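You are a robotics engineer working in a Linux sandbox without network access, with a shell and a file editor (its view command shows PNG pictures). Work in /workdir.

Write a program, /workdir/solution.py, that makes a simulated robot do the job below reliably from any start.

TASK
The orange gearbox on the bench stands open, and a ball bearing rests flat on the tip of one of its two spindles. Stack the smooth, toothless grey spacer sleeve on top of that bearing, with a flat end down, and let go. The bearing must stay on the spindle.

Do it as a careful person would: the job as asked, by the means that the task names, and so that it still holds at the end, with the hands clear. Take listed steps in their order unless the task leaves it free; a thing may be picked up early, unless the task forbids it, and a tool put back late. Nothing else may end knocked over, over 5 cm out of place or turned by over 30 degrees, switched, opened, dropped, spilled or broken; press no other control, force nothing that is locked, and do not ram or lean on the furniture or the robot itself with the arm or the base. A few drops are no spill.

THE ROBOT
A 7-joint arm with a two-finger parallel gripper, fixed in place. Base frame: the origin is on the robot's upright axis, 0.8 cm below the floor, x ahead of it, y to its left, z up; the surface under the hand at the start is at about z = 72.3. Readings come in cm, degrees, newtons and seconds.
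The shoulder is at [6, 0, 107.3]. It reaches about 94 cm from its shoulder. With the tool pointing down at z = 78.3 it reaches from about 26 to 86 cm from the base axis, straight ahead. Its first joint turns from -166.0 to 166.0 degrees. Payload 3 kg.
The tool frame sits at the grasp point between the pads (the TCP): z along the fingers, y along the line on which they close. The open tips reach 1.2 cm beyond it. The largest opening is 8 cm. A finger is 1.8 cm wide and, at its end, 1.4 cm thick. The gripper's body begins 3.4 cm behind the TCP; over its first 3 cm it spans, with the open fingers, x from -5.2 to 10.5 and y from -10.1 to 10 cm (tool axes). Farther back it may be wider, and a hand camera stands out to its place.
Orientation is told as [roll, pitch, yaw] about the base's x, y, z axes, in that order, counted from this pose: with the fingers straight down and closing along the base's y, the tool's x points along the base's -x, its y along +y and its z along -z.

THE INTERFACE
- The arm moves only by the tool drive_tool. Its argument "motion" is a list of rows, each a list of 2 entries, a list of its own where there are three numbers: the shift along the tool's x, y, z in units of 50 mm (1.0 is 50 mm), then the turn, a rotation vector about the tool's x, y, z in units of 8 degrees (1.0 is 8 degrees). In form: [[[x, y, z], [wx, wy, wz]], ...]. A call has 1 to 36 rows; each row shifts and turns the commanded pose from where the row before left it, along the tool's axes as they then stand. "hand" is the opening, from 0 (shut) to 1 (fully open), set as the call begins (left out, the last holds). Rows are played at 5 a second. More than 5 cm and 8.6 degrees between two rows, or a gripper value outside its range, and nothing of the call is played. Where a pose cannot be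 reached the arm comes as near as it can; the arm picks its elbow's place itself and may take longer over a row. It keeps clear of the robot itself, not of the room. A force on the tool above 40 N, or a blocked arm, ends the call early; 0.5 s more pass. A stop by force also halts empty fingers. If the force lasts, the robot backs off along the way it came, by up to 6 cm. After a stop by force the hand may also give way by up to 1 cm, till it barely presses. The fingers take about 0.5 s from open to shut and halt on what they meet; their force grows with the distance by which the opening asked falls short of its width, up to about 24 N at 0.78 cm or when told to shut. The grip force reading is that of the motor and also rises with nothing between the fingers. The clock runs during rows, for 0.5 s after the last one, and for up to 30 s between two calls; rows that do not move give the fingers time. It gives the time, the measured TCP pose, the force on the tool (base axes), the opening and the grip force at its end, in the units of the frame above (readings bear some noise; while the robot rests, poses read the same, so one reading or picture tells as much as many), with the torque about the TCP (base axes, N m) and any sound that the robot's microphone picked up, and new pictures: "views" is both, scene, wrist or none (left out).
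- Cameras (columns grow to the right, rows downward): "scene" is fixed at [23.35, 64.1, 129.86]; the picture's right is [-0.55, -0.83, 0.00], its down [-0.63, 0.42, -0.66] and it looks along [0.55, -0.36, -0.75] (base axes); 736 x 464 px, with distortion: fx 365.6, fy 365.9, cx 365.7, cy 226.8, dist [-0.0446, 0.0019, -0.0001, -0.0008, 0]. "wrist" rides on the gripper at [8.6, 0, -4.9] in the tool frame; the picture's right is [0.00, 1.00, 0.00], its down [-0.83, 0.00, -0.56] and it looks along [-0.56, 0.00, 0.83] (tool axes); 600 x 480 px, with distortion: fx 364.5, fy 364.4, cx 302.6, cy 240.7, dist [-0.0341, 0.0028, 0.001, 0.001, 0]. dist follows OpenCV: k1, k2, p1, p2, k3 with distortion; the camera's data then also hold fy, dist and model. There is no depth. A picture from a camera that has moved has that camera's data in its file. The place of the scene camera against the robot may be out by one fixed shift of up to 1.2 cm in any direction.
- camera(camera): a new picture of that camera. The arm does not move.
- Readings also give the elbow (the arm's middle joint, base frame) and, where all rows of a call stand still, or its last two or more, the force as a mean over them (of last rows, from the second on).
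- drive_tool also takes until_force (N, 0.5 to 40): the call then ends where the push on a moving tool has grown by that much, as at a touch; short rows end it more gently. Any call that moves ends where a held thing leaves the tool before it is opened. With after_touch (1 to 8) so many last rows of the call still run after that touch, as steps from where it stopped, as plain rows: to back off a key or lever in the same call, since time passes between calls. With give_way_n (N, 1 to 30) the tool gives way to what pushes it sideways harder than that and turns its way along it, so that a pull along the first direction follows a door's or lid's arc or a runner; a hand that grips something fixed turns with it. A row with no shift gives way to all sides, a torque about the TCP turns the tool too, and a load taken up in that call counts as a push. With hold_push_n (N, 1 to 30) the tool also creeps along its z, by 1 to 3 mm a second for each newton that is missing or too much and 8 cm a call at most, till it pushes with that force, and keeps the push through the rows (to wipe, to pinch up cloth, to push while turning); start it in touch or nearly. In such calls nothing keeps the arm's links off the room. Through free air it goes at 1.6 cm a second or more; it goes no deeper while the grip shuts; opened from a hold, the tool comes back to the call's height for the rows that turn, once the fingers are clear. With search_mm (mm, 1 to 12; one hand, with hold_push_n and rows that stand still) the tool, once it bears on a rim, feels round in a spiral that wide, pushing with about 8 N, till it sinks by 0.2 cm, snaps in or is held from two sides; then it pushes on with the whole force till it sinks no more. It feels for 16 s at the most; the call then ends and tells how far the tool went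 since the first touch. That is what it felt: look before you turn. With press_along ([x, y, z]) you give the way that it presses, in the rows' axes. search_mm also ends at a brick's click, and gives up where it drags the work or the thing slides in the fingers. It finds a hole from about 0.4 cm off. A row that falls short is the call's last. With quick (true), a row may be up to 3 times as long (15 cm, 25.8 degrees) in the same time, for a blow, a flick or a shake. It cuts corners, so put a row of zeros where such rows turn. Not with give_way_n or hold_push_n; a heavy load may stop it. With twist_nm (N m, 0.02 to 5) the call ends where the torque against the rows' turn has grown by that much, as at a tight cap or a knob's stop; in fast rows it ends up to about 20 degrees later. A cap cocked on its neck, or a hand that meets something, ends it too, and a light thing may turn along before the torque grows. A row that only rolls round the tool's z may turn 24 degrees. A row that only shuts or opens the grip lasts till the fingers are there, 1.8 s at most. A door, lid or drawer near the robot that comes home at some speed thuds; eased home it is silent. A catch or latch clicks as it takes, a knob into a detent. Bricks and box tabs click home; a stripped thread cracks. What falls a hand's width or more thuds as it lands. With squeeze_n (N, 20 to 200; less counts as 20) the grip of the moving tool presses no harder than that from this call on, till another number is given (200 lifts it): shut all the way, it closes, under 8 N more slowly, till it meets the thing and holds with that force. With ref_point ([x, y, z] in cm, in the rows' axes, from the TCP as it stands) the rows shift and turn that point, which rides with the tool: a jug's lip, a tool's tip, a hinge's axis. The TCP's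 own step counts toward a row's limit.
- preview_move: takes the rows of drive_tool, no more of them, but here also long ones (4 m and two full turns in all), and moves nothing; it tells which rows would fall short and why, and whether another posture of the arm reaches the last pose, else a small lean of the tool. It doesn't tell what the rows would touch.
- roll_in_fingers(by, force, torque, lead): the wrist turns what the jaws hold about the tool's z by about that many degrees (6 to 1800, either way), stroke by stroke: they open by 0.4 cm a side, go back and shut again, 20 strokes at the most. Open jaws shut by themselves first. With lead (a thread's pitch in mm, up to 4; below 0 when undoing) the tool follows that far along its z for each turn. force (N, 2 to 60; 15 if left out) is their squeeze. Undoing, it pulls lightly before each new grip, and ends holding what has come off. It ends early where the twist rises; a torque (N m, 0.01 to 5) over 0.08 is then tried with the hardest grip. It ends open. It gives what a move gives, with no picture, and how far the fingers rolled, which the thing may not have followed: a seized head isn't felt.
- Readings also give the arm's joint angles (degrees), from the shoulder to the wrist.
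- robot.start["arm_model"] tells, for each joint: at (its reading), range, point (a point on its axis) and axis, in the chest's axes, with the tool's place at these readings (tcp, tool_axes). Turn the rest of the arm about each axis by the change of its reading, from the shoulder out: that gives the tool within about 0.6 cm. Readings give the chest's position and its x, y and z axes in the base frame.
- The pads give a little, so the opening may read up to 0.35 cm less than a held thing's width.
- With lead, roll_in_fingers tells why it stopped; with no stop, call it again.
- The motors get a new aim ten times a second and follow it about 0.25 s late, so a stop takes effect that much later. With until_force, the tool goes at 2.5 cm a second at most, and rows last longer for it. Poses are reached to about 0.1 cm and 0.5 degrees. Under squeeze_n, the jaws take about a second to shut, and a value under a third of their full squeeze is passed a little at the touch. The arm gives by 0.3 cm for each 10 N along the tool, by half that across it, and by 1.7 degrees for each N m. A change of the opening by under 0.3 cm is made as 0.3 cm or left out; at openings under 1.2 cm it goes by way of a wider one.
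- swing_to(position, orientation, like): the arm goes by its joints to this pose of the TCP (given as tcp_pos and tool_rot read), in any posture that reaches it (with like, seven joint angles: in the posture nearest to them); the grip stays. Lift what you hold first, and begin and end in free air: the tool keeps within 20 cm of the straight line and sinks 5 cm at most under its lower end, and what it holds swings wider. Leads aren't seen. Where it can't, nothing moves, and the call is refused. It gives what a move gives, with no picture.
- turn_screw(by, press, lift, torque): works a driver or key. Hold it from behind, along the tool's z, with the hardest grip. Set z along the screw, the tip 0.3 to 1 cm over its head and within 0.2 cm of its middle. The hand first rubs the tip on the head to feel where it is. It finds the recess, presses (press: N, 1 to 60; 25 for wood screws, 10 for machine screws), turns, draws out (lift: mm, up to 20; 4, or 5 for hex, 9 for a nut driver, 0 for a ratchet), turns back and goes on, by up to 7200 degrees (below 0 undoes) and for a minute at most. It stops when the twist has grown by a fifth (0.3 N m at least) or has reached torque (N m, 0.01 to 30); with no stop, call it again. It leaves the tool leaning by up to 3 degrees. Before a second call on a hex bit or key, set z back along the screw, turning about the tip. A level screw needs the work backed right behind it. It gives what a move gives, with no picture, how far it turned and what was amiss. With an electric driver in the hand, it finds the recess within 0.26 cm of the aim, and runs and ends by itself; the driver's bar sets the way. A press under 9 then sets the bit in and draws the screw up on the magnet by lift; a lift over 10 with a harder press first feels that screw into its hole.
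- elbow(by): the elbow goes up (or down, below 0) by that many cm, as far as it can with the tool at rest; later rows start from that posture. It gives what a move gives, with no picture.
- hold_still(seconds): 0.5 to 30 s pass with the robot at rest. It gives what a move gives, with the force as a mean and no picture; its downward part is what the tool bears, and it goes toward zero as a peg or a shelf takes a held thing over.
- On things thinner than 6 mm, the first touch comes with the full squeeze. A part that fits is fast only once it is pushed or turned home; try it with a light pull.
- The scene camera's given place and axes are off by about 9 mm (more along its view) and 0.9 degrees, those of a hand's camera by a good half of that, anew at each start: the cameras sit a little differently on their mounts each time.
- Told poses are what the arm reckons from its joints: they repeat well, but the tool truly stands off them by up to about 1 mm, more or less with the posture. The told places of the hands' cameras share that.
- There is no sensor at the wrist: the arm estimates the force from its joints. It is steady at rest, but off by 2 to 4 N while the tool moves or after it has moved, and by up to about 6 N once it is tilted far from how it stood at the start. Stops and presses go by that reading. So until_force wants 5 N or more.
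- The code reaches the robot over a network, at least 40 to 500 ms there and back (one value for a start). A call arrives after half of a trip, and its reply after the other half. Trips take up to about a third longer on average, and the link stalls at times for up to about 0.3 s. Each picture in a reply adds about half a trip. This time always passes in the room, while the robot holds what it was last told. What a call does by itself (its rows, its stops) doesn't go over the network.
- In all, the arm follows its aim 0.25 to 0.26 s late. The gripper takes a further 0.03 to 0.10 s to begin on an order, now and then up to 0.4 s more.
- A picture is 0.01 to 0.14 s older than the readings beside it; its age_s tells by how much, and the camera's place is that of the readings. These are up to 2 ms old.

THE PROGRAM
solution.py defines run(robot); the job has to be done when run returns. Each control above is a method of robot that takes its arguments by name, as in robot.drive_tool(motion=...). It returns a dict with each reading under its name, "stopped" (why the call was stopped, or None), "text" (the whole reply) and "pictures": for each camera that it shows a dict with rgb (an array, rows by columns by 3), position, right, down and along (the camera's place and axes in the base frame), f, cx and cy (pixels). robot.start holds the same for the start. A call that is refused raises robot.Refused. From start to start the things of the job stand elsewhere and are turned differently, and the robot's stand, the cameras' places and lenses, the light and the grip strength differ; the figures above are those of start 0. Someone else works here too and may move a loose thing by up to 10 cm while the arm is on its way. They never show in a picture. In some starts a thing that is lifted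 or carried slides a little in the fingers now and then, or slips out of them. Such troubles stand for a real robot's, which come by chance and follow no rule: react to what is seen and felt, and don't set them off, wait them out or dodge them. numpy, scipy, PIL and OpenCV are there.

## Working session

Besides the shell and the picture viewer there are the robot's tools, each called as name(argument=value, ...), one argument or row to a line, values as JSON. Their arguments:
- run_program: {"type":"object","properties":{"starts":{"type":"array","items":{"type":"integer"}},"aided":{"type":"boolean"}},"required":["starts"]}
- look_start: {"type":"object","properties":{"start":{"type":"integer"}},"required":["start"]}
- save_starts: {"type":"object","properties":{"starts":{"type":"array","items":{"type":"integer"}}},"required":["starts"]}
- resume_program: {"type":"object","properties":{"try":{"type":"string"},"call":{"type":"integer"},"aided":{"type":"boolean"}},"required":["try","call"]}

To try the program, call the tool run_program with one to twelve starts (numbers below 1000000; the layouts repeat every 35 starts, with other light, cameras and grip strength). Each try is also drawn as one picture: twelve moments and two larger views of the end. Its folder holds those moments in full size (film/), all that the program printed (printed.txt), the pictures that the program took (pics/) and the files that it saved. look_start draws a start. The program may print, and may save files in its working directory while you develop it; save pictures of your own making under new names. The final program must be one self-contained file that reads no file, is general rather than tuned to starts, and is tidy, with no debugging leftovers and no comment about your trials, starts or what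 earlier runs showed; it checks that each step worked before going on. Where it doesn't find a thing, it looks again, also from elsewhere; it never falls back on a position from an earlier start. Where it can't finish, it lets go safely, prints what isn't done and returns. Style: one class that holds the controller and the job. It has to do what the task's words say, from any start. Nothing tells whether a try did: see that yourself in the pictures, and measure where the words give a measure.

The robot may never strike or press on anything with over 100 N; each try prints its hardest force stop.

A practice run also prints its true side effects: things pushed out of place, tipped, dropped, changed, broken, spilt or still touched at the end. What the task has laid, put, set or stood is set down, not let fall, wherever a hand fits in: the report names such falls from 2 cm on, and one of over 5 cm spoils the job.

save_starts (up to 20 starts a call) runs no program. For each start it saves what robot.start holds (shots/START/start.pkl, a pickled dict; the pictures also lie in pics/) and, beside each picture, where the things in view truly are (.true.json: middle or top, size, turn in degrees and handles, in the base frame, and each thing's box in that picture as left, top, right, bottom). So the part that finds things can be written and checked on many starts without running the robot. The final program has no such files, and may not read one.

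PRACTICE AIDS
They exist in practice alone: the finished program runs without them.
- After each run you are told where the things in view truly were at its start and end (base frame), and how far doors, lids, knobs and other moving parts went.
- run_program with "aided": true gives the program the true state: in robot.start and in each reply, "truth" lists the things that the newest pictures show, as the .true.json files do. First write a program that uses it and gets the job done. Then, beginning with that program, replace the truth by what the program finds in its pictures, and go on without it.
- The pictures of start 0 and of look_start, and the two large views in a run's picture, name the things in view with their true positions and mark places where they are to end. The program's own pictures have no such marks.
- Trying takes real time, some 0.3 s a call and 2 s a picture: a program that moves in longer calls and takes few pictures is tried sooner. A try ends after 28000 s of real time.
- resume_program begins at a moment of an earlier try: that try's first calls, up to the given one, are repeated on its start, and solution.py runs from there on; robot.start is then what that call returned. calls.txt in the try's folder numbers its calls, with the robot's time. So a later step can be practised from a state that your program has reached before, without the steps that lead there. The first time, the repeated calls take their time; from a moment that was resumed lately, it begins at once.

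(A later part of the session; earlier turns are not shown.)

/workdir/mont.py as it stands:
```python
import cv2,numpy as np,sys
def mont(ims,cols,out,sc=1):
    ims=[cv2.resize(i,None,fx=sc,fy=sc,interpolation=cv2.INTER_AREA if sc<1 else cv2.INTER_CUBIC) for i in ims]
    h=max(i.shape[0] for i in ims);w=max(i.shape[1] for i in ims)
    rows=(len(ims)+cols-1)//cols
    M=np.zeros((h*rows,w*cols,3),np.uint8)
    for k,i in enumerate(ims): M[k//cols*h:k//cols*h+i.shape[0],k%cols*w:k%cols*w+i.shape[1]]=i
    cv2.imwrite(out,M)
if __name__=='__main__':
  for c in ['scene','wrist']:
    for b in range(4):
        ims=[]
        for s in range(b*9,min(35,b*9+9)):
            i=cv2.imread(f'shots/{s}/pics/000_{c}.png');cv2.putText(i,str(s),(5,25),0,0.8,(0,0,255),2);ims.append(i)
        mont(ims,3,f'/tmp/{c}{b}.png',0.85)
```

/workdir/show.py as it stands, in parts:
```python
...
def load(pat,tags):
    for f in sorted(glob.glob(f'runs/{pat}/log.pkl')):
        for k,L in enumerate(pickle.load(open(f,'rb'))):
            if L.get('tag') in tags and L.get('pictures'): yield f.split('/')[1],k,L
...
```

```bash
cd /workdir && cat src/b_job.py
```

```text
# ------------------------------------------------------------------- the job

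class SpacerStacker:
    """Drives the arm and does the job, checking each step before the next."""

    def __init__(self, robot):
        self.robot = robot
        self.reading = robot.start
        self.mount = np.zeros(6)    # error of the hand camera's told place and axes
        self.bench = NOMINAL_BENCH
        self.bearing = None         # middle of the bearing's top face
        self.station = None         # pose beside the gearbox where the held spacer is measured
        self.last_seen = None       # where the spacer was last seen or held
        self.gripped = None         # its top face's middle and normal, in the tool frame
        self.gearbox_view = None    # the gearbox from straight above
        self.bench_views = []       # views from which the bare bench is mapped
        view = self.view()
        self.lens = (view.place - self.pose[:3]) @ tool_axes(self.pose)
        self.gaze = view.axes[:, 2] @ tool_axes(self.pose)

    def run(self):
        try:
            self.find_bearing()
            self.survey_bench()
            self.measure_bearing()
            for _ in range(MOST_PICKS):
                if self.pick_spacer() and self.carry(self.station):
                    self.stack()
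                    if not self.holding and self.stack_stands():
                        self.move(raised(self.station, 12))
                        print("Done: the spacer stands on the bearing, and the hand is clear.")
                        return
                self.empty_hand()
            raise RuntimeError("it could not be brought there in a sure grip")
        except (RuntimeError, self.robot.Refused) as trouble:
            self.let_go_safely()
            print(f"Not done: the spacer is not stacked on the bearing, because {trouble}.")

    # ------------------------------------------------------------ controller

    @property
    def pose(self):
        return np.r_[self.reading["tcp_pos"], self.reading["tool_rot"]]

    @property
    def holding(self):
        return abs(self.reading["finger_gap"] - 2 * SPACER_R) < 0.45

    def view(self):
        """The hand camera's picture in the newest reading."""
        return remount(make_view(self.reading["pictures"]["wrist"], True), self.mount)

    def play(self, rows, rest=2, **options):
        """Play rows and come to rest. Returns whether the tool met something."""
        rows = rows + [[[0, 0, 0], [0, 0, 0]]] * rest
        for first in range(0, len(rows), 36):
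            self.reading = self.robot.drive_tool(motion=rows[first:first + 36], **options)
            stopped = self.reading["stopped"]
            if stopped or "out of reach" in self.reading["text"]:
                return bool(stopped) and "left the tool" not in stopped
        return False

    def move(self, *goals, step=3.0, **options):
        """Go through the poses. Returns whether the last one was reached."""
        met = self.play(rows_through(self.pose, goals, step), **options)
        if met and "until_force" not in options:
            raise RuntimeError("the arm met something on its way")
        return not met and np.linalg.norm((self.pose - goals[-1])[:3]) < 0.5

    def look(self, *goals, **options):
        """Go through the poses and take a picture with the hand at rest."""
        self.move(*goals, rest=3, views="wrist", **options)
        return self.view()

    def fly_to(self, *goals, hand=1.0):
        """Lead the empty hand through poses and take a picture there.

        It is quick only high up and short of the fixtures, and feels the rest of its way.
        """
        start, end = (to_polar(at_height(pose, max(pose[2], self.bench + 15)))
                      for pose in (self.pose, goals[0]))
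        quick = [start]
        if apart(self.pose, goals[0]) > 10 or abs(end[5] - start[5]) > 40 or end[0] < 62:
            quick += [np.r_[min(polar[0], 62), polar[1:]] for polar in (start, end)]
        self.move(*map(from_polar, quick), hand=hand)
        return self.move(from_polar(end), *goals, step=1.5, until_force=GUARD, views="wrist")

    def touch_down(self, goal, force, step):
        """Lower the hand toward a goal. Returns whether it bore twice on the same spot."""
        for _ in range(4):
            height = self.pose[2]
            if not self.play(rows_through(self.pose, [goal], step), until_force=force):
                return False
            if height - self.pose[2] < 0.08:
                return True
        return False

    def aim(self, target, turn, tilt, distance):
        """The pose from which the hand camera looks straight at a point."""
        pose = pose_at(target, turn, tilt)
        pose[:3] -= tool_axes(pose) @ (self.lens + distance * self.gaze)
        return pose

    def lookout(self, toward, tilt):
        """A high pose near the robot, from which to look over the bench."""
        return from_polar(np.array([44, np.clip(toward, -115, 115), self.bench + 40, 0, tilt, 0]))

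    def finger_cover(self, view):
        """A test for points that the fingers hide from the hand camera."""
        tcp, axes, gap = self.pose[:3], tool_axes(self.pose), self.reading["finger_gap"]

        def hidden(points):
            line = (np.linspace(points, 0.6 * points + 0.4 * view.place, 12) - tcp) @ axes
            return ((abs(line[..., 0]) < 1.1) & (abs(line[..., 1]) > gap / 2 - 0.15)
                    & (line[..., 2] < 1.4)).any(axis=0)

        return hidden

    # ---------------------------------------------------- bearing and bench

    def start_views(self):
        return [make_view(picture, name == "wrist") for name, picture in self.robot.start["pictures"].items()]

    def find_bearing(self):
        """Look round the bench till the bearing shows straight ahead of the hand."""
        level = at_height(SHOULDER, self.bench + BEARING_HEIGHT)
        hints = [place for view in self.start_views() for place in bearing_candidates(view, level, 96)[:1]]
        sweep = azimuth(self.pose) + np.array([0, 45, 90, -45, -90, -135, 135])
        for toward in [*map(azimuth, hints), *sweep]:
            for _ in range(2):
                view = self.look(self.lookout(toward, -10), hand=1.0)
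                found = bearing_candidates(view, level, 96)
                if not found:
                    break
                toward = azimuth(found[0])
                if abs(toward - azimuth(self.pose)) < 8:
                    self.bearing = found[0]
                    self.bench_views.append(view)
                    return
        raise RuntimeError("no bearing was seen in an orange gearbox")

    def survey_bench(self):
        """Look over the bench between the robot and the gearbox, and note the spacer."""
        views = [self.look(self.lookout(azimuth(self.bearing) + side, 22)) for side in (-25, 25)]
        self.bench_views += views
        found = [peak for view in views + self.start_views() for peak in spacer_candidates(view, self.bench, UP)]
        if found:
            self.last_seen = max(found, key=lambda peak: peak[0])[1]

    def measure_bearing(self):
        """Sight the bearing from all round, which also tells how the camera is mounted."""
        sightings = []

        def sight(*poses, rough):
            view = self.look(*poses)
            near = bearing_candidates(view, self.bearing, 8) if rough else []
            fit = fit_rims(view, BEARING, (near + [self.bearing])[0], (0.5, 1.0) if rough else (0.2, 0.4))
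            if fit.support < 0.5 or apart(self.pose, poses[-1]) > 2:
                raise RuntimeError("the bearing could not be measured from close by")
            sightings.append((view, in_camera(view, fit.top)))
            self.bench_views.append(view)
            self.mount, self.bearing = solve_mount(sightings)
            self.bench = self.bearing[2] - BEARING_HEIGHT
            return view

        def drawn_in(turn, tilt, reach):
            polar = to_polar(self.aim(self.bearing, turn, tilt, 25))
            return from_polar(np.r_[min(polar[0], reach), polar[1:]])

        sight(drawn_in(0, -5, 75), rough=True)
        sight(drawn_in(90, 0, 76), rough=True)
        self.gearbox_view = sight(drawn_in(180, 15, 76), drawn_in(180, GRIP_TILT, 90), rough=True)
        self.station = self.choose_station()
        sight(raised(self.station, 4), self.station, rough=False)
        sight(pose_at(raised(self.bearing, HOVER_HEIGHT), 180), rough=False)

    def room_map(self):
        """A 1 cm grid over the bench, with each cell's distance from all but bare bench."""
        grid = level_grid(at_height((self.pose[:3] + self.bearing) / 2, self.bench), 50, MAP_STEP)
        bare = np.any([bare_bench(remount(view, self.mount), grid) for view in self.bench_views], axis=0)
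        return grid[::4, ::4], ndimage.distance_transform_edt(bare)[::4, ::4] * MAP_STEP

    def choose_station(self):
        """A pose over bare bench that still has the bearing in the hand camera's view."""
        grid, room = self.room_map()
        short, aside = ((self.bearing - grid) @ unit(azimuth(self.bearing) + side) for side in (0, 90))
        cost = short + 0.2 * abs(aside) - 3 * np.minimum(room, 3)
        cost += 100 * ((abs(short - 9.5) > 1.2) | (abs(aside) > 7))
        place = at_height(grid[lowest_cell(cost)], self.bearing[2] + HOVER_HEIGHT)
        return np.r_[place, pose_at(self.bearing, 180)[3:]]

    # --------------------------------------------------------------- picking

    def overhead(self, place):
        """The pose for a close look straight down on a place on the bench."""
        return self.aim(at_height(place, self.bench + SPACER_H), turn_range(place)[1] - 20, GRIP_TILT, 24)

    def search_poses(self):
        """Where to look for the spacer: its last place from above and aslant, then all round."""
        if self.last_seen is not None:
            place = at_height(self.last_seen, self.bench + SPACER_H)
            yield self.overhead(place)
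            for turn in (-45, 45) if apart(place, SHOULDER) > 45 else (60, 130):
                yield self.aim(place, turn, -10, 32)
        for side in (0, -40, 40, 80, -80):
            for tilt in (25, 0):
                yield self.lookout(azimuth(self.bearing) + side, tilt)

    def find_spacer(self):
        """The spacer's fit, and a view of its surroundings from straight above."""
        for pose in self.search_poses():
            self.fly_to(pose)
            spacer = spot_spacer(self.view(), self.bench)
            if spacer and (apart(self.view().place, spacer.top) > 4 or self.pose[2] > self.bench + 25):
                self.fly_to(self.overhead(spacer.top))
                if lean(spacer.normal) < 45:
                    spacer = spot_spacer(self.view(), self.bench)
            if spacer:
                self.bench_views.append(self.view())
                return spacer, self.view()
        raise RuntimeError("it was not found within reach")

    def choose_attitude(self, point, choices, view):
        """Of (turn, tilt, drawback) choices, the pose that keeps the hand clearest of other things."""
        grid = level_grid(at_height(point, self.bench), 16, MAP_STEP)
        heights = 3.5 * (from_above(view, grid)[1] & ~bare_bench(view, grid))
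        rgb, shown = from_above(remount(self.gearbox_view, self.mount), grid + WALL_HEIGHT * UP)
        walls = ndimage.binary_opening(orange(rgb) > 0.5) & shown & (apart(grid, self.bearing) < 13)
        heights[ndimage.binary_dilation(walls)] = WALL_HEIGHT + 0.5
        heights[apart(grid, self.bearing) < 3] = BEARING_HEIGHT + 1.5

        def cost(choice):
            turn, tilt, drawback = choice
            hand = point + np.vstack([FINGER_POINTS, BODY_POINTS]) @ tool_axes(pose_at(point, turn, tilt)).T
            columns, rows, _ = np.round((hand - grid[0, 0]) / MAP_STEP).astype(int).T
            overlap = np.maximum(heights[rows, columns] - (hand[:, 2] - self.bench), 0)
            if (overlap * (heights[rows, columns] > WALL_HEIGHT)).max() > 0.8:
                return np.inf
            fingers, body = np.split(overlap, [len(FINGER_POINTS)])
            return 4 * fingers.mean() + 15 * body.mean() + drawback

        best = min(choices, key=cost)
        if np.isinf(cost(best)):
            raise RuntimeError("it lies where the hand cannot get at it")
        return pose_at(point, *best[:2])

    def choose_grip(self, spacer, view):
        """A grip across a level diameter of the spacer."""
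        point = at_height(spacer_middle(spacer), max(spacer_middle(spacer)[2], self.bench + 2))
        least, most = turn_range(point)
        choices = []
        for turn in np.arange(-70, most, 3):
            askew = abs(unit(azimuth(point) + turn + 90) @ spacer.normal)
            drawback = 30 * max(askew - 0.06, 0) + abs(turn - most + 20) / 300
            choices.append((turn, GRIP_TILT, drawback) if turn >= least else (turn, 10, drawback + 1))
        return self.choose_attitude(point, choices, view)

    def refit(self, spacer, slack):
        """Fit the spacer again, in the picture just taken between the open fingers."""
        view, top, normal = self.view(), spacer.top, spacer.normal
        if normal @ (view.place - spacer_middle(spacer)) < 0:
            top, normal = top - SPACER_H * normal, -normal
        return fit_rims(view, SPACER_ON_BENCH, top, (slack, 1.5 * slack), normal,
                        0.08 * (lean(normal) > 0), self.finger_cover(view))

    def pick_spacer(self):
        """Grip the spacer. Returns whether it is held so that it can be stacked."""
        spacer, view = self.find_spacer()
        grip = self.choose_grip(spacer, view)
        ready = raised(grip, 2) - np.r_[3 * tool_axes(grip)[:, 2], 0, 0, 0]
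        if not self.fly_to(ready, hand=AJAR):
            return self.again("The hand could not get near the spacer")
        spacer = self.refit(spacer, 0.3)
        if spacer.support < 0.45:
            return self.again("The spacer is no longer where it was")
        grip[:3] = spacer_middle(spacer)
        self.move(raised(grip, 2.5), step=1.0, until_force=GUARD)
        self.touch_down(raised(grip, -0.4), 7, 0.2)
        if self.pose[2] > grip[2] + 1.2:
            return self.again("A finger met something beside the spacer")
        self.look(at_height(grip, self.pose[2] + TIP_CLEARANCE))
        if lean(spacer.normal) < 5:
            spacer = self.refit(spacer, 0.15)
            if spacer.support < 0.45 or apart(spacer.top, self.pose) > 0.5:
                return self.again("The spacer is not between the fingers")
        self.gripped = np.array([spacer.top - self.pose[:3], spacer.normal]) @ tool_axes(self.pose) * [1, 0, 1]
        self.play([], rest=4, hand=0.0)
        if not self.holding:
            return self.again("The fingers missed the spacer")
        return abs(self.level_tilt() - GRIP_TILT) < 5 or self.again("The spacer has to be laid flat first")

    def level_tilt(self):
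        """The hand's tilt at which the spacer, as it was gripped, is level."""
        normal = self.gripped[1]
        return (np.degrees(np.arctan2(normal[0], -normal[2])) + 80) % 180 - 80

    @staticmethod
    def again(reason):
        print(f"{reason}; trying again.")
        return False

    # -------------------------------------------------------------- carrying

    def carry_height(self, place):
        """Low over the bench, rising to clear the gearbox."""
        return np.interp(apart(place, self.bearing), [14, 22],
                         [self.bearing[2] + HOVER_HEIGHT, self.bench + CARRY_HEIGHT])

    def carry(self, goal):
        """Take the spacer to a pose, over bare bench. Returns whether it got there."""
        grid, room = self.room_map()
        distance = apart(grid, SHOULDER)
        cost = 1 + 12 * np.clip(1 - room / 6, 0, 1) ** 2
        cost += 50 * ((distance < 28) | (distance > apart(self.station, SHOULDER) + 1))
        cells = cheapest_path(cost, lowest_cell(apart(grid, self.pose)), lowest_cell(apart(grid, goal)))
        path = ndimage.uniform_filter1d(grid[cells], 5, axis=0, mode="nearest")[2:-2:2]
        turns = np.linspace(to_polar(self.pose)[5], to_polar(goal)[5], len(path))
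        way = [pose_at(at_height(place, self.carry_height(place)), np.clip(turn, *turn_range(place)))
               for place, turn in zip(path, turns)]
        self.look(raised(self.pose, 0.5), at_height(self.pose, self.carry_height(self.pose)), *way, goal)
        if not self.holding:
            return self.again("The spacer has slipped out of the fingers")
        return apart(self.pose, goal) < 1

    def set_down(self):
        """Lower the held spacer onto free bench, as near level as the hand can turn it."""
        grid, room = self.room_map()
        cost = apart(grid, self.pose) + 6 * np.clip(9 - room, 0, 9)
        cost += 100 * ((apart(grid, self.bearing) < 22) | (abs(apart(grid, SHOULDER) - 52) > 16))
        spot = grid[lowest_cell(cost)]
        least, most = turn_range(spot)
        if self.carry(pose_at(raised(spot, CARRY_HEIGHT), most - 20)):
            tilt = np.clip(self.level_tilt(), -15, 40)
            choices = [(turn, tilt, abs(turn - most + 20) / 300) for turn in np.arange(least, most - 10, 10)]
            view = max(self.bench_views, key=lambda seen: from_above(seen, level_grid(spot, 14, 1))[1].sum())
            self.move(raised(self.choose_attitude(raised(spot, 2.5), choices, view), 2), until_force=GUARD)
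        if self.holding:
            self.touch_down(at_height(self.pose, self.bench + 0.7), 7, 0.2)

    def empty_hand(self):
        """Set down what is held, open the fingers and rise."""
        if self.holding:
            self.set_down()
        self.last_seen = self.pose[:3]
        self.play([], rest=4, hand=AJAR)
        self.move(at_height(self.pose, max(self.pose[2], self.bench + 15)), step=1.5)

    def let_go_safely(self):
        try:
            self.empty_hand()
        except (RuntimeError, self.robot.Refused):
            if self.holding:
                self.touch_down(at_height(self.pose, self.bench + 0.7), 7, 0.3)
            self.play([], rest=4, hand=AJAR)
            self.move(raised(self.pose, 8), until_force=GUARD)

    # -------------------------------------------------------------- stacking

    def measure_held(self):
        """At the station, fit the bearing and the held spacer in one picture."""
        view = self.view()
        bearing = fit_rims(view, BEARING, self.bearing, (0.1, 0.03))
        if bearing.support < 0.5:
            raise RuntimeError("the bearing no longer rests on its spindle")
        self.bearing = bearing.top
        gripped = self.pose[:3] + tool_axes(self.pose) @ self.gripped[0]
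        held = max((fit_rims(view, SPACER_AT_GEARBOX, raised(gripped, -sunk), (0.25, 0.4),
                             lean_slack=0.05, hidden=self.finger_cover(view))
                    for sunk in (0.0, 0.5, 1.0)), key=lambda fit: fit.support)
        sure = held.support > 0.7 and np.linalg.norm(held.top - gripped) < 1.0 and lean(held.normal) < 6
        return held if sure else None

    def stack(self):
        """Set the spacer on the bearing and let go; keep it if it needs a new grip."""
        for _ in range(5):
            held = self.holding and self.measure_held()
            if not held:
                self.again("The spacer has slid too far in the fingers")
                return
            if self.lower_onto_bearing(held) or not self.holding:
                self.play([], rest=5, hand=AJAR)
                self.move(raised(self.pose, 4), step=0.7)
                return
            self.again("The spacer does not sit true on the bearing")
            self.look(raised(self.pose, 0.2), raised(self.pose, 2), at_height(self.station, self.pose[2] + 2),
                      self.station, step=1.5)

    def lower_onto_bearing(self, held):
        """Bring the spacer level and centred into touch. Returns whether it sits so."""
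        view = self.view()
        top, normal = in_camera(view, held.top), held.normal @ view.axes
        level = Rotation.from_rotvec(np.cross(held.normal, UP))
        seat = np.r_[raised(self.bearing, SPACER_H) - level.apply(held.top - self.pose[:3]),
                     (level * rotation(self.pose)).as_euler("xyz", degrees=True)]

        def unmoved(now):
            expected = now.place + now.axes @ top
            fit = fit_rims(now, SPACER_AT_GEARBOX[:2], expected, (0.2, 0.3), now.axes @ normal,
                           hidden=self.finger_cover(now))
            return (self.holding and fit.support > 0.6 and apart(fit.top, expected) < 0.1
                    and abs(fit.top[2] - expected[2]) < 0.2)

        hover = self.look(at_height(self.pose, seat[2] + 1.7), raised(seat, 1.7), raised(seat, 0.7), step=1.5)
        if not (unmoved(hover) and self.touch_down(raised(seat, -0.6), 5, 0.05)):
            return False
        self.play([], rest=1, views="wrist")
        now = self.view()
        middle = now.place + now.axes @ (top - normal * SPACER_H / 2)
        return unmoved(now) and apart(middle, self.bearing) < 0.1 and lean(normed(now.axes @ normal)) < 0.8

    def stack_stands(self):
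        """Look down on the gearbox. Returns whether the spacer stands on the bearing."""
        view = self.look(raised(self.pose, 3), self.aim(self.bearing, 180, GRIP_TILT, 20))
        expected = raised(self.bearing, SPACER_H)
        fit = fit_rims(view, SPACER_AT_GEARBOX[:2], expected, (0.2, 0.3))
        plain = spacer_candidates(view, self.bearing[2], UP)
        if plain and fit.support > 0.5 and apart(fit.top, expected) < 0.35 and abs(fit.top[2] - expected[2]) < 0.7:
            return True
        if fit_rims(view, BEARING, self.bearing, (0.1, 0.1)).support < 0.6:
            raise RuntimeError("the bearing has come off its spindle")
        return self.again("The spacer is not on the bearing")


def run(robot):
    SpacerStacker(robot).run()
```

```bash
cd /workdir && cat src/z_dev.py; cat t8.py; cat build.sh; cat ed.py; cat summ.py; cat ov.py; ls
```

```text
import pickle, sys, traceback
_fit, _run, LOG, FITS = fit_rims, run, [], []
def _caller():
    names=[f.name for f in traceback.extract_stack() if f.name in SpacerStacker.__dict__ and f.name not in ('run','play')]
    return '/'.join(names[-2:])
def fit_rims(view, rims, top, slack, normal=UP, lean_slack=0.0, hidden=None):
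    f=_fit(view,rims,top,slack,normal,lean_slack,hidden)
    key='ball' if rims is BEARING else 'spacer'
    t=[t for t in LOG[-1].get('truth',[]) if key in t['name']]
    e=(f.top-(.7 if key=='ball' else 1.1)*f.normal-t[0]['centre']).round(2).tolist()+[t[0]['tilt']] if t else None
    print('    fit',_caller(),key,'sup %.2f'%f.support,'moved',(f.top-top).round(2),'lean',np.degrees(f.normal[:2]).round(1),'ERR',e)
    FITS.append(dict(k=len(LOG)-1,who=_caller(),key=key,sup=f.support,moved=f.top-top,top=f.top,normal=f.normal,err=e))
    return f
class _R:
    def __init__(s,r): s.r=r; s.start=r.start; s.Refused=r.Refused; LOG.append(dict(r.start,tag='start'))
    def __getattr__(s,n):
        def call(**k):
            L=getattr(s.r,n)(**k); LOG.append(dict(L,tag=_caller(),args=k,mount=s.job.mount,B=s.job.bearing))
            if 'tcp_pos' in L: print(L['clock'],_caller(),len(k.get('motion',[])),L['tcp_pos'],L['tool_rot'],'F',L.get('mean force',L['force']),'gap',L['finger_gap'],(L['stopped'] or '')[:70],'SHORT' if 'out of reach' in L['text'] else '')
            return L
        return call
def run(robot):
    r=_R(robot); r.job=SpacerStacker(r)
    try: r.job.run()
    except Exception: traceback.print_exc(file=sys.stdout)
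    pickle.dump(LOG,open('log.pkl','wb')); pickle.dump(FITS,open('fits.pkl','wb'))
    print(' '*3000)
import sys,pickle,json,glob,collections; sys.path.insert(0,'src')
from a_vision import *
import os
def build():
    items=[]
    for d in sorted(glob.glob('shots/*')):
        s=pickle.load(open(d+'/start.pkl','rb')); T={}
        for c in ('scene','wrist'): T.update({t['name']:t for t in json.load(open(f'{d}/pics/000_{c}.true.json'))['things']})
        if 'ball bearing' in T:
            for c in ('scene','wrist'): items.append((d[6:],c,make_view(s['pictures'][c],c=='wrist'),np.array(T['ball bearing']['centre'])+.7*UP))
    for d in sorted(glob.glob('runs/00[789]*')+glob.glob('runs/01*')):
        if not os.path.exists(d+'/log.pkl'): continue
        LOG=pickle.load(open(d+'/log.pkl','rb')); B=[t for l in LOG for t in l.get('truth',[]) if 'ball' in t['name']]
        if not B: continue
        B=np.array(B[0]['centre'])+.7*UP
        for l in LOG[1:]:
            if l.get('pictures') and 'wrist' in l['pictures'] and l['clock']<27 and l['tcp_pos'][2]>90:
                items.append((d[5:],'far' if l['tcp_pos'][2]>105 else 'near',make_view(l['pictures']['wrist'],True),B))
    return items
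def old(view,middle,half):
    step = 0.25
    grid = level_grid(middle, half, step)
    rgb, shown = from_above(view, grid)
    steel = np.clip((0.55 - saturation(rgb)) / 0.35, 0, 1) * np.clip(rgb[..., 2] / 40 - 1, 0, 1)
    around = ring_mean(orange(rgb) * shown, 2.7, 4.6, step) / (ring_mean(shown, 2.7, 4.6, step) + 0.05)
    return ring_mean(steel * shown, 1.9, 2.4, step) * np.clip(2 * around - 0.9, 0, 1)*shown,grid,step
def new(view,middle,half):
    step = 0.2
    grid = level_grid(middle, half, step)
    rgb, shown = from_above(view, grid)
    gx,gy=slopes(np.log(rgb[...,2]+25),.6)
    edges = np.array([gx * gx - gy * gy, 2 * gx * gy]) / (gx*gx+gy*gy + 0.03 ** 2)
    around = ring_mean(orange(rgb) * shown, 2.7, 4.6, step) / (ring_mean(shown, 2.7, 4.6, step) + 0.05)
    return circle_cover(edges,2.4,step)*circle_cover(edges,.95,step)*np.clip(2.5 * around - 0.8, 0, 1)*shown,grid,step
if __name__=='__main__':
  items=build()
  for fn in (old,new):
    P=collections.defaultdict(list);N=collections.defaultdict(list)
    for n,tag,v,B in items:
        s,g,step=fn(v,np.array([6,0,79.5]),96); s=s*(apart(g,SHOULDER)<96); near=apart(g,B)<4.5
        if in_picture(v,project(v,B),20) and not behind_fingers(v,B): P[tag].append((round(float(s[near].max()),2),n))
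        N[tag].append((round(float(s[~near].max()),2),n))
    for tag in P: print(fn.__name__,tag,len(P[tag]),'med',np.median([p[0] for p in P[tag]]),'low',sorted(P[tag])[:5],'FALSE',sorted(N[tag])[::-1][:3])
#!/bin/bash
cd /workdir; cat src/a_vision.py src/b_job.py > final.py
if [ "$1" = dev ]; then cat final.py src/z_dev.py > solution.py; else cp final.py solution.py; fi
python3 -c "import solution" && wc -l solution.py
def sub(path,*pairs):
    p='/workdir/src/'+path; s=open(p).read()
    for a,b in zip(pairs[::2],pairs[1::2]):
        if isinstance(a,tuple):
            i=s.index(a[0]); j=s.index(a[1],i); s=s[:i]+b+s[j:]
        else:
            assert s.count(a)==1,(s.count(a),a); s=s.replace(a,b)
    open(p,'w').write(s)
import sys,pickle,glob,numpy as np,re
for d in sorted(glob.glob('runs/'+sys.argv[1]),key=lambda d:(d[:8],int(d.split('start')[1]))):
    F=pickle.load(open(d+'/fits.pkl','rb')); txt=open(d+'/printed.txt').read()
    msgs=[l.strip()[:60].replace('The spacer ','').split(';')[0] for l in txt.splitlines() if re.match('[A-Z]',l)]
    print(d[5:],'SHORT'*('SHORT' in txt),msgs)
    b=[f for f in F if f['key']=='ball']; s=[f for f in F if 'pick' in f['who']]
    if b and s: print('   ball sup min %.2f'%min(f['sup'] for f in b),b[-1]['err'],'pick sup min %.2f'%min(f['sup'] for f in s),s[-1]['err'])
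    st={}
    for f in F:
        if f['key']=='spacer' and 'stack' in f['who'] and (f['k'] not in st or f['sup']>st[f['k']]['sup']): st[f['k']]=f
    for f in st.values():
        if 'lower' not in f['who'] or np.linalg.norm(f['moved'])>.06 or f['sup']<.75: print('    ',f['k'],f['who'][-14:],'%.2f'%f['sup'],f['moved'].round(2),np.degrees(f['normal'][:2]).round(1),f['err'])
import sys,pickle,glob; sys.path.insert(0,'src')
from a_vision import *
from mont import mont
def overlay(L,f,size=560,draw=True):
    v=remount(make_view(L['pictures']['wrist'],True),L['mount'])
    rims=BEARING if f['key']=='ball' else SPACER_AT_GEARBOX
    P,_=rim_points(np.r_[f['top'],f['normal']],rims,np.linspace(0,6.283,60)[None]); px=project(v,P).reshape(-1,2)
    c=(px.max(0)+px.min(0))/2; h=np.ptp(px,axis=0).max()*.6; s=size/2/h
    im=cv2.warpAffine(v.rgb[...,::-1].astype(np.uint8),np.array([[s,0,size/2-s*c[0]],[0,s,size/2-s*c[1]]]),(size,size),flags=cv2.INTER_CUBIC)
    if draw:
        for p in (px-c)*s+size/2: cv2.circle(im,(int(p[0]*16),int(p[1]*16)),16,(0,255,0),-1,cv2.LINE_AA,4)
    return im
if __name__=='__main__':
    ims=[]
    for d in sorted(glob.glob('runs/'+sys.argv[1])):
        LOG=pickle.load(open(d+'/log.pkl','rb')); seen=set()
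        for f in pickle.load(open(d+'/fits.pkl','rb')):
            if eval(sys.argv[2],dict(f,np=np)) and (f['k'],f['key']) not in seen:
                seen.add((f['k'],f['key'])); im=overlay(LOG[f['k']],f,int(sys.argv[4]) if len(sys.argv)>4 else 560)
                cv2.putText(im,f"{d[14:]} {f['k']} {f['who'][-12:]} {f['sup']:.2f}",(3,15),0,.5,(0,0,255),1); ims.append(im)
    mont(ims,int(sys.argv[3]),'/tmp/a.png')
build.sh
collect.py
ed.py
explore1.py
final.py
inhand.py
mont.py
mounts.pkl
ov.py
pics
runs
shots
show.py
solution.py
src
start0
summ.py
t1.py
t2.py
t3.py
t4.py
t5.py
t6.py
t7.py
t8.py
tt.py
vis.py
vis2.py
xbase.py
```

```bash
cd /workdir && grep -h -E "stack|lower|touch_down" runs/011_start15/printed.txt runs/011_start30/printed.txt | cut -c1-210; ls runs
```

```text
68.2 pick_spacer/touch_down 17 [69.65, 19.85, 72.2] [-0.1, 29.8, -160.6] F [-0.5, 1.2, 1.4] gap 5.59 stopped in row 15: the force on the tool changed by as much as was ask 
69.6 pick_spacer/touch_down 6 [69.67, 19.88, 72.2] [0.0, 29.8, -160.7] F [-0.6, 0.8, 1.8] gap 5.59 stopped in row 4: the force on the tool changed by as much as was aske 
    fit stack/measure_held ball sup 0.89 moved [ 0.02 -0.   -0.01] lean [0. 0.] ERR [-0.02, -0.04, 0.05, 0]
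    fit stack/measure_held spacer sup 0.86 moved [-0.04  0.03 -0.05] lean [ 0.6 -0.5] ERR [-0.04, -0.01, 0.1, 1]
    fit stack/measure_held spacer sup 0.86 moved [-0.04  0.03  0.45] lean [ 0.6 -0.5] ERR [-0.04, -0.01, 0.09, 1]
    fit stack/measure_held spacer sup 0.86 moved [-0.04  0.03  0.95] lean [ 0.6 -0.5] ERR [-0.04, -0.01, 0.09, 1]
    fit stack/lower_onto_bearing spacer sup 0.95 moved [0.02 0.02 0.04] lean [ 0.1 -0. ] ERR [-0.07, -0.07, 0.07, 0]
84.4 lower_onto_bearing/touch_down 29 [82.26, 25.3, 80.15] [0.4, 30.3, -161.8] F [-1.2, 1.1, 2.6] gap 4.13 stopped in row 22: the force on the tool changed by as much as was ask 
86.2 lower_onto_bearing/touch_down 15 [82.22, 25.25, 80.15] [0.4, 30.3, -161.8] F [-1.6, 1.3, 3.2] gap 4.13 stopped in row 6: the force on the tool changed by as much as was aske 
87.0 stack/lower_onto_bearing 1 [82.23, 25.25, 80.15] [0.4, 30.3, -161.8] F [-1.46, 1.13, 2.73] gap 4.13  
    fit stack/lower_onto_bearing spacer sup 1.00 moved [0.01 0.01 0.02] lean [ 0.1 -0. ] ERR [0.02, -0.0, 0.06, 0]
88.9 stack 5 [82.23, 25.25, 80.15] [0.4, 30.3, -161.8] F [-1.27, 1.19, 2.4] gap 5.64  
91.1 stack/move 8 [82.19, 25.28, 84.18] [0.4, 30.3, -161.8] F [0.43, 0.46, 1.67] gap 5.64  
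    fit stack_stands spacer sup 0.97 moved [0.06 0.04 0.24] lean [0. 0.] ERR [-0.06, 0.0, 0.29, 0]
81.8 pick_spacer/touch_down 17 [43.34, 50.18, 72.81] [-0.1, 30.0, 118.5] F [-1.9, -0.9, 1.3] gap 5.6 stopped in row 13: the force on the tool changed by as much as was ask 
83.1 pick_spacer/touch_down 7 [43.33, 50.16, 72.81] [0.0, 30.0, 118.0] F [-1.5, -1.1, 0.8] gap 5.6 stopped in row 4: the force on the tool changed by as much as was aske 
    fit stack/measure_held ball sup 0.86 moved [-0.01 -0.02 -0.02] lean [0. 0.] ERR [-0.02, -0.08, -0.05, 0]
    fit stack/measure_held spacer sup 0.97 moved [ 0.02 -0.04 -0.03] lean [ 0.5 -0.1] ERR [0.01, -0.02, -0.0, 0]
    fit stack/measure_held spacer sup 0.97 moved [ 0.02 -0.04  0.46] lean [ 0.5 -0.1] ERR [0.0, -0.02, -0.0, 0]
    fit stack/measure_held spacer sup 0.97 moved [ 0.02 -0.04  0.96] lean [ 0.5 -0.1] ERR [0.0, -0.02, -0.0, 0]
    fit stack/lower_onto_bearing spacer sup 0.96 moved [-0.  0.  0.] lean [-0.1 -0. ] ERR [-0.03, -0.09, 0.02, 0]
102.4 lower_onto_bearing/touch_down 28 [81.89, 45.73, 80.77] [0.3, 30.3, -148.7] F [-1.4, -0.7, 2.6] gap 4.14 stopped in row 21: the force on the tool changed by as much as was ask 
104.6 lower_onto_bearing/touch_down 16 [81.84, 45.77, 80.75] [0.3, 30.3, -148.7] F [-1.4, -0.3, 1.5] gap 4.14 stopped in row 8: the force on the tool changed by as much as was aske 
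105.4 stack/lower_onto_bearing 1 [81.85, 45.76, 80.75] [0.3, 30.3, -148.7] F [-1.39, -0.25, 1.05] gap 4.14  
    fit stack/lower_onto_bearing spacer sup 1.00 moved [0.02 0.01 0.03] lean [-0.1 -0. ] ERR [0.07, -0.07, 0.04, 1]
107.3 stack 5 [81.85, 45.76, 80.75] [0.3, 30.3, -148.7] F [-1.11, -0.59, 0.78] gap 5.65  
109.5 stack/move 8 [81.83, 45.82, 84.74] [0.3, 30.3, -148.7] F [-2.04, -1.32, -0.95] gap 5.65  
    fit stack_stands spacer sup 0.90 moved [ 0.06 -0.02  0.21] lean [0. 0.] ERR [0.04, -0.0, 0.17, 0]
    fit stack_stands ball sup 0.57 moved [-0.06 -0.1   0.19] lean [0. 0.] ERR [-0.08, -0.18, 0.14, 0]
Not done: the spacer is not stacked on the bearing, because the bearing has come off its spindle.
003_start0
004_start35
005_start35
006_start0
007_start15
007_start23
007_start28
007_start8
008_start1
008_start13
008_start14
008_start17
008_start2
008_start25
008_start30
008_start4
008_start5
008_start6
008_start7
008_start9
009_start0
009_start30
009_start4
010_start1
010_start13
010_start2
010_start30
010_start8
010_start9
011_start1
011_start15
011_start23
011_start30
011_start9
```

```bash
cd /workdir && for s in 011_start15 011_start30 011_start9 010_start2 010_start13 010_start8 009_start0; do echo $s; grep -h -E "^[0-9]" runs/$s/printed.txt | tail -n 10 | head -n 7| cut -c1-130; done
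```

```text
011_start15
72.7 pick_spacer 4 [69.7, 19.93, 72.64] [0.3, 30.2, -160.5] F [-0.84, 0.07, 1.52] gap 4.13  
75.9 look/move 11 [71.69, 26.74, 81.89] [-0.3, 30.1, -162.2] F [0.13, 0.16, -1.25] gap 4.13  
79.3 look/move 13 [82.15, 25.31, 80.85] [0.4, 30.4, -161.8] F [-0.74, 1.11, 0.26] gap 4.13  
84.4 lower_onto_bearing/touch_down 29 [82.26, 25.3, 80.15] [0.4, 30.3, -161.8] F [-1.2, 1.1, 2.6] gap 4.13 stopped in row 22: the 
86.2 lower_onto_bearing/touch_down 15 [82.22, 25.25, 80.15] [0.4, 30.3, -161.8] F [-1.6, 1.3, 3.2] gap 4.13 stopped in row 6: the 
87.0 stack/lower_onto_bearing 1 [82.23, 25.25, 80.15] [0.4, 30.3, -161.8] F [-1.46, 1.13, 2.73] gap 4.13  
88.9 stack 5 [82.23, 25.25, 80.15] [0.4, 30.3, -161.8] F [-1.27, 1.19, 2.4] gap 5.64  
011_start30
94.0 look/move 34 [70.52, 46.93, 82.24] [-0.1, 29.8, -149.0] F [-2.56, -0.18, -0.48] gap 4.14  
97.5 look/move 13 [81.76, 45.76, 81.38] [0.3, 30.3, -148.7] F [-1.31, -1.75, -0.34] gap 4.14  
102.4 lower_onto_bearing/touch_down 28 [81.89, 45.73, 80.77] [0.3, 30.3, -148.7] F [-1.4, -0.7, 2.6] gap 4.14 stopped in row 21: t
104.6 lower_onto_bearing/touch_down 16 [81.84, 45.77, 80.75] [0.3, 30.3, -148.7] F [-1.4, -0.3, 1.5] gap 4.14 stopped in row 8: th
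105.4 stack/lower_onto_bearing 1 [81.85, 45.76, 80.75] [0.3, 30.3, -148.7] F [-1.39, -0.25, 1.05] gap 4.14  
107.3 stack 5 [81.85, 45.76, 80.75] [0.3, 30.3, -148.7] F [-1.11, -0.59, 0.78] gap 5.65  
109.5 stack/move 8 [81.83, 45.82, 84.74] [0.3, 30.3, -148.7] F [-2.04, -1.32, -0.95] gap 5.65  
011_start9
180.2 pick_spacer 4 [49.08, 45.97, 74.09] [-0.5, 30.0, -137.6] F [0.8, 0.88, -0.33] gap 4.13  
184.8 look/move 18 [69.33, 43.93, 83.15] [0.2, 29.9, -149.3] F [0.2, -0.25, -1.92] gap 4.13  
188.2 look/move 13 [79.66, 43.77, 82.23] [-0.6, 29.7, -149.5] F [1.0, -0.34, -1.91] gap 4.13  
193.0 lower_onto_bearing/touch_down 30 [79.71, 43.83, 81.57] [-0.6, 29.6, -149.5] F [0.9, 0.4, 0.3] gap 4.13 stopped in row 21: th
195.2 lower_onto_bearing/touch_down 17 [79.69, 43.79, 81.57] [-0.8, 29.9, -150.0] F [1.3, -0.1, 1.2] gap 4.13 stopped in row 8: th
196.0 stack/lower_onto_bearing 1 [79.69, 43.79, 81.57] [-0.7, 29.9, -150.0] F [1.31, -0.08, 1.09] gap 4.13  
197.9 stack 5 [79.69, 43.79, 81.57] [-0.7, 29.9, -150.0] F [1.54, -0.24, 0.76] gap 5.66  
010_start2
64.7 lower_onto_bearing/move 11 [74.08, 52.0, 81.58] [-0.2, 30.2, -142.8] F [1.0, 0.79, -0.78] gap 4.06  
65.6 lower_onto_bearing/look 1 [74.07, 52.0, 81.57] [-0.2, 30.2, -142.8] F [0.91, 0.78, -0.81] gap 4.06  
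69.3 lower_onto_bearing/touch_down 25 [74.11, 52.04, 81.12] [-0.2, 30.2, -142.8] F [0.5, 0.2, 3.3] gap 4.06 stopped in row 14: the
71.7 lower_onto_bearing/touch_down 16 [74.1, 52.02, 81.12] [-0.1, 30.2, -142.8] F [0.7, 0.2, 3.7] gap 4.06 stopped in row 9: the f
72.6 lower_onto_bearing/look 1 [74.1, 52.02, 81.12] [-0.1, 30.2, -142.8] F [0.33, -0.03, 3.18] gap 4.06  
74.6 stack 5 [74.09, 52.03, 81.12] [0.4, 30.3, -142.5] F [0.36, 0.15, 2.74] gap 5.58  
76.9 stack/move 8 [74.08, 52.05, 85.14] [0.4, 30.3, -142.5] F [0.3, 0.21, 0.19] gap 5.58  
010_start13
117.2 lower_onto_bearing/move 11 [78.7, 30.93, 81.3] [0.3, 30.0, -156.9] F [0.82, 0.33, -1.77] gap 4.12  
118.0 lower_onto_bearing/look 1 [78.69, 30.92, 81.29] [0.3, 30.0, -156.9] F [1.05, 0.75, -1.78] gap 4.12  
122.6 lower_onto_bearing/touch_down 25 [78.72, 31.0, 80.73] [-0.3, 30.1, -157.1] F [-0.6, -1.0, 0.5] gap 4.12 stopped in row 20: t
124.8 lower_onto_bearing/touch_down 14 [78.69, 31.0, 80.73] [-0.3, 30.1, -157.1] F [-0.4, -0.6, 0.9] gap 4.12 stopped in row 8: th
125.7 lower_onto_bearing/look 1 [78.69, 31.0, 80.73] [-0.3, 30.1, -157.1] F [-0.54, -0.76, 0.43] gap 4.12  
127.5 stack 5 [78.7, 31.0, 80.73] [-0.3, 30.1, -157.1] F [-0.02, -0.81, 0.21] gap 5.62  
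129.8 stack/move 8 [78.64, 30.94, 84.71] [-0.3, 30.1, -157.1] F [-0.07, -0.25, -0.39] gap 5.62  
010_start8
143.3 lower_onto_bearing/move 11 [23.61, 76.11, 82.0] [0.8, 30.2, -102.7] F [1.86, 1.03, -1.76] gap 4.14  
144.1 lower_onto_bearing/look 1 [23.62, 76.11, 82.02] [0.8, 30.2, -102.7] F [1.61, 1.14, -1.89] gap 4.14  
148.4 lower_onto_bearing/touch_down 25 [23.62, 76.03, 81.4] [0.3, 30.1, -103.3] F [2.3, 0.2, 0.6] gap 4.14 stopped in row 18: the 
150.7 lower_onto_bearing/touch_down 13 [23.61, 76.01, 81.4] [0.3, 30.1, -103.3] F [2.9, 0.1, 0.8] gap 4.14 stopped in row 9: the f
151.4 lower_onto_bearing/look 1 [23.61, 76.01, 81.4] [0.3, 30.1, -103.3] F [2.77, 0.13, 0.35] gap 4.14  
153.2 stack 5 [23.61, 76.01, 81.39] [0.3, 30.1, -103.3] F [2.94, 0.44, 0.03] gap 5.62  
155.4 stack/move 8 [23.61, 76.05, 85.36] [0.3, 30.1, -103.3] F [1.57, 1.86, -0.73] gap 5.62  
009_start0
68.4 lower_onto_bearing/move 11 [78.32, 31.97, 82.14] [-0.7, 30.3, -156.8] F [0.48, 0.01, -2.66] gap 4.16  
69.2 lower_onto_bearing/look 1 [78.32, 31.97, 82.15] [-0.7, 30.3, -156.8] F [0.12, -0.12, -2.8] gap 4.16  
72.8 lower_onto_bearing/touch_down 24 [78.28, 31.91, 81.71] [-0.7, 30.3, -156.8] F [-0.2, -0.3, 0.3] gap 4.16 stopped in row 15: t
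75.2 lower_onto_bearing/touch_down 16 [78.3, 31.93, 81.7] [-0.7, 30.3, -156.8] F [-0.5, -1.2, 1.5] gap 4.16 stopped in row 9: the 
76.0 lower_onto_bearing/look 1 [78.3, 31.93, 81.7] [-0.7, 30.3, -156.8] F [-0.65, -1.15, 0.96] gap 4.16  
77.9 stack 5 [78.3, 31.93, 81.7] [-0.7, 30.3, -156.8] F [-0.18, -1.02, 0.67] gap 5.54  
80.1 stack/move 8 [78.25, 31.98, 85.75] [-0.7, 30.3, -156.8] F [0.21, -1.41, 0.36] gap 5.54  
```

```bash
cd /workdir && python3 ov.py '011_start[139]*' "key=='ball' and 'measure_bearing' in who" 5 300; python3 - <<'E'
import json
print(json.dumps(json.load(open('/workdir/shots/0/pics/000_scene.true.json')))[:1800])
E
```

```text
{"time_s": 0.0, "things": [{"name": "twenty-two millimetre bearing spacer", "centre": [39.5, 49.9, 73.4], "size": [4.2, 4.1, 2.2], "yaw": -179.0, "tilt": 0, "foot_top_z": [72.3, 74.5], "box": [372, 354, 399, 386]}, {"name": "ball bearing", "centre": [78.3, 32.0, 79.1], "size": [4.7, 4.6, 1.4], "yaw": -177.0, "tilt": 0, "foot_top_z": [78.4, 79.8], "box": [339, 156, 360, 175]}, {"name": "reducer pinion", "centre": [58.5, 48.0, 73.6], "size": [4.0, 4.0, 2.0], "yaw": -177.0, "tilt": 0, "foot_top_z": [72.6, 74.6], "box": [323, 268, 345, 290]}, {"name": "parts tray", "centre": [58.5, 48.0, 73.5], "size": [17.0, 11.0, 2.5], "yaw": -87.0, "tilt": 0, "foot_top_z": [72.3, 74.8], "box": [277, 234, 389, 328]}, {"name": "new spur gear", "centre": [57.4, 29.9, 73.3], "size": [5.2, 5.2, 2.0], "yaw": -177.0, "tilt": 0, "foot_top_z": [72.3, 74.3], "box": [401, 230, 428, 254]}, {"name": "twenty-four-tooth timing pulley", "centre": [58.9, 20.0, 73.3], "size": [4.4, 4.3, 2.0], "yaw": -177.0, "tilt": 0, "foot_top_z": [72.3, 74.3], "box": [449, 213, 458, 224]}]}
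```

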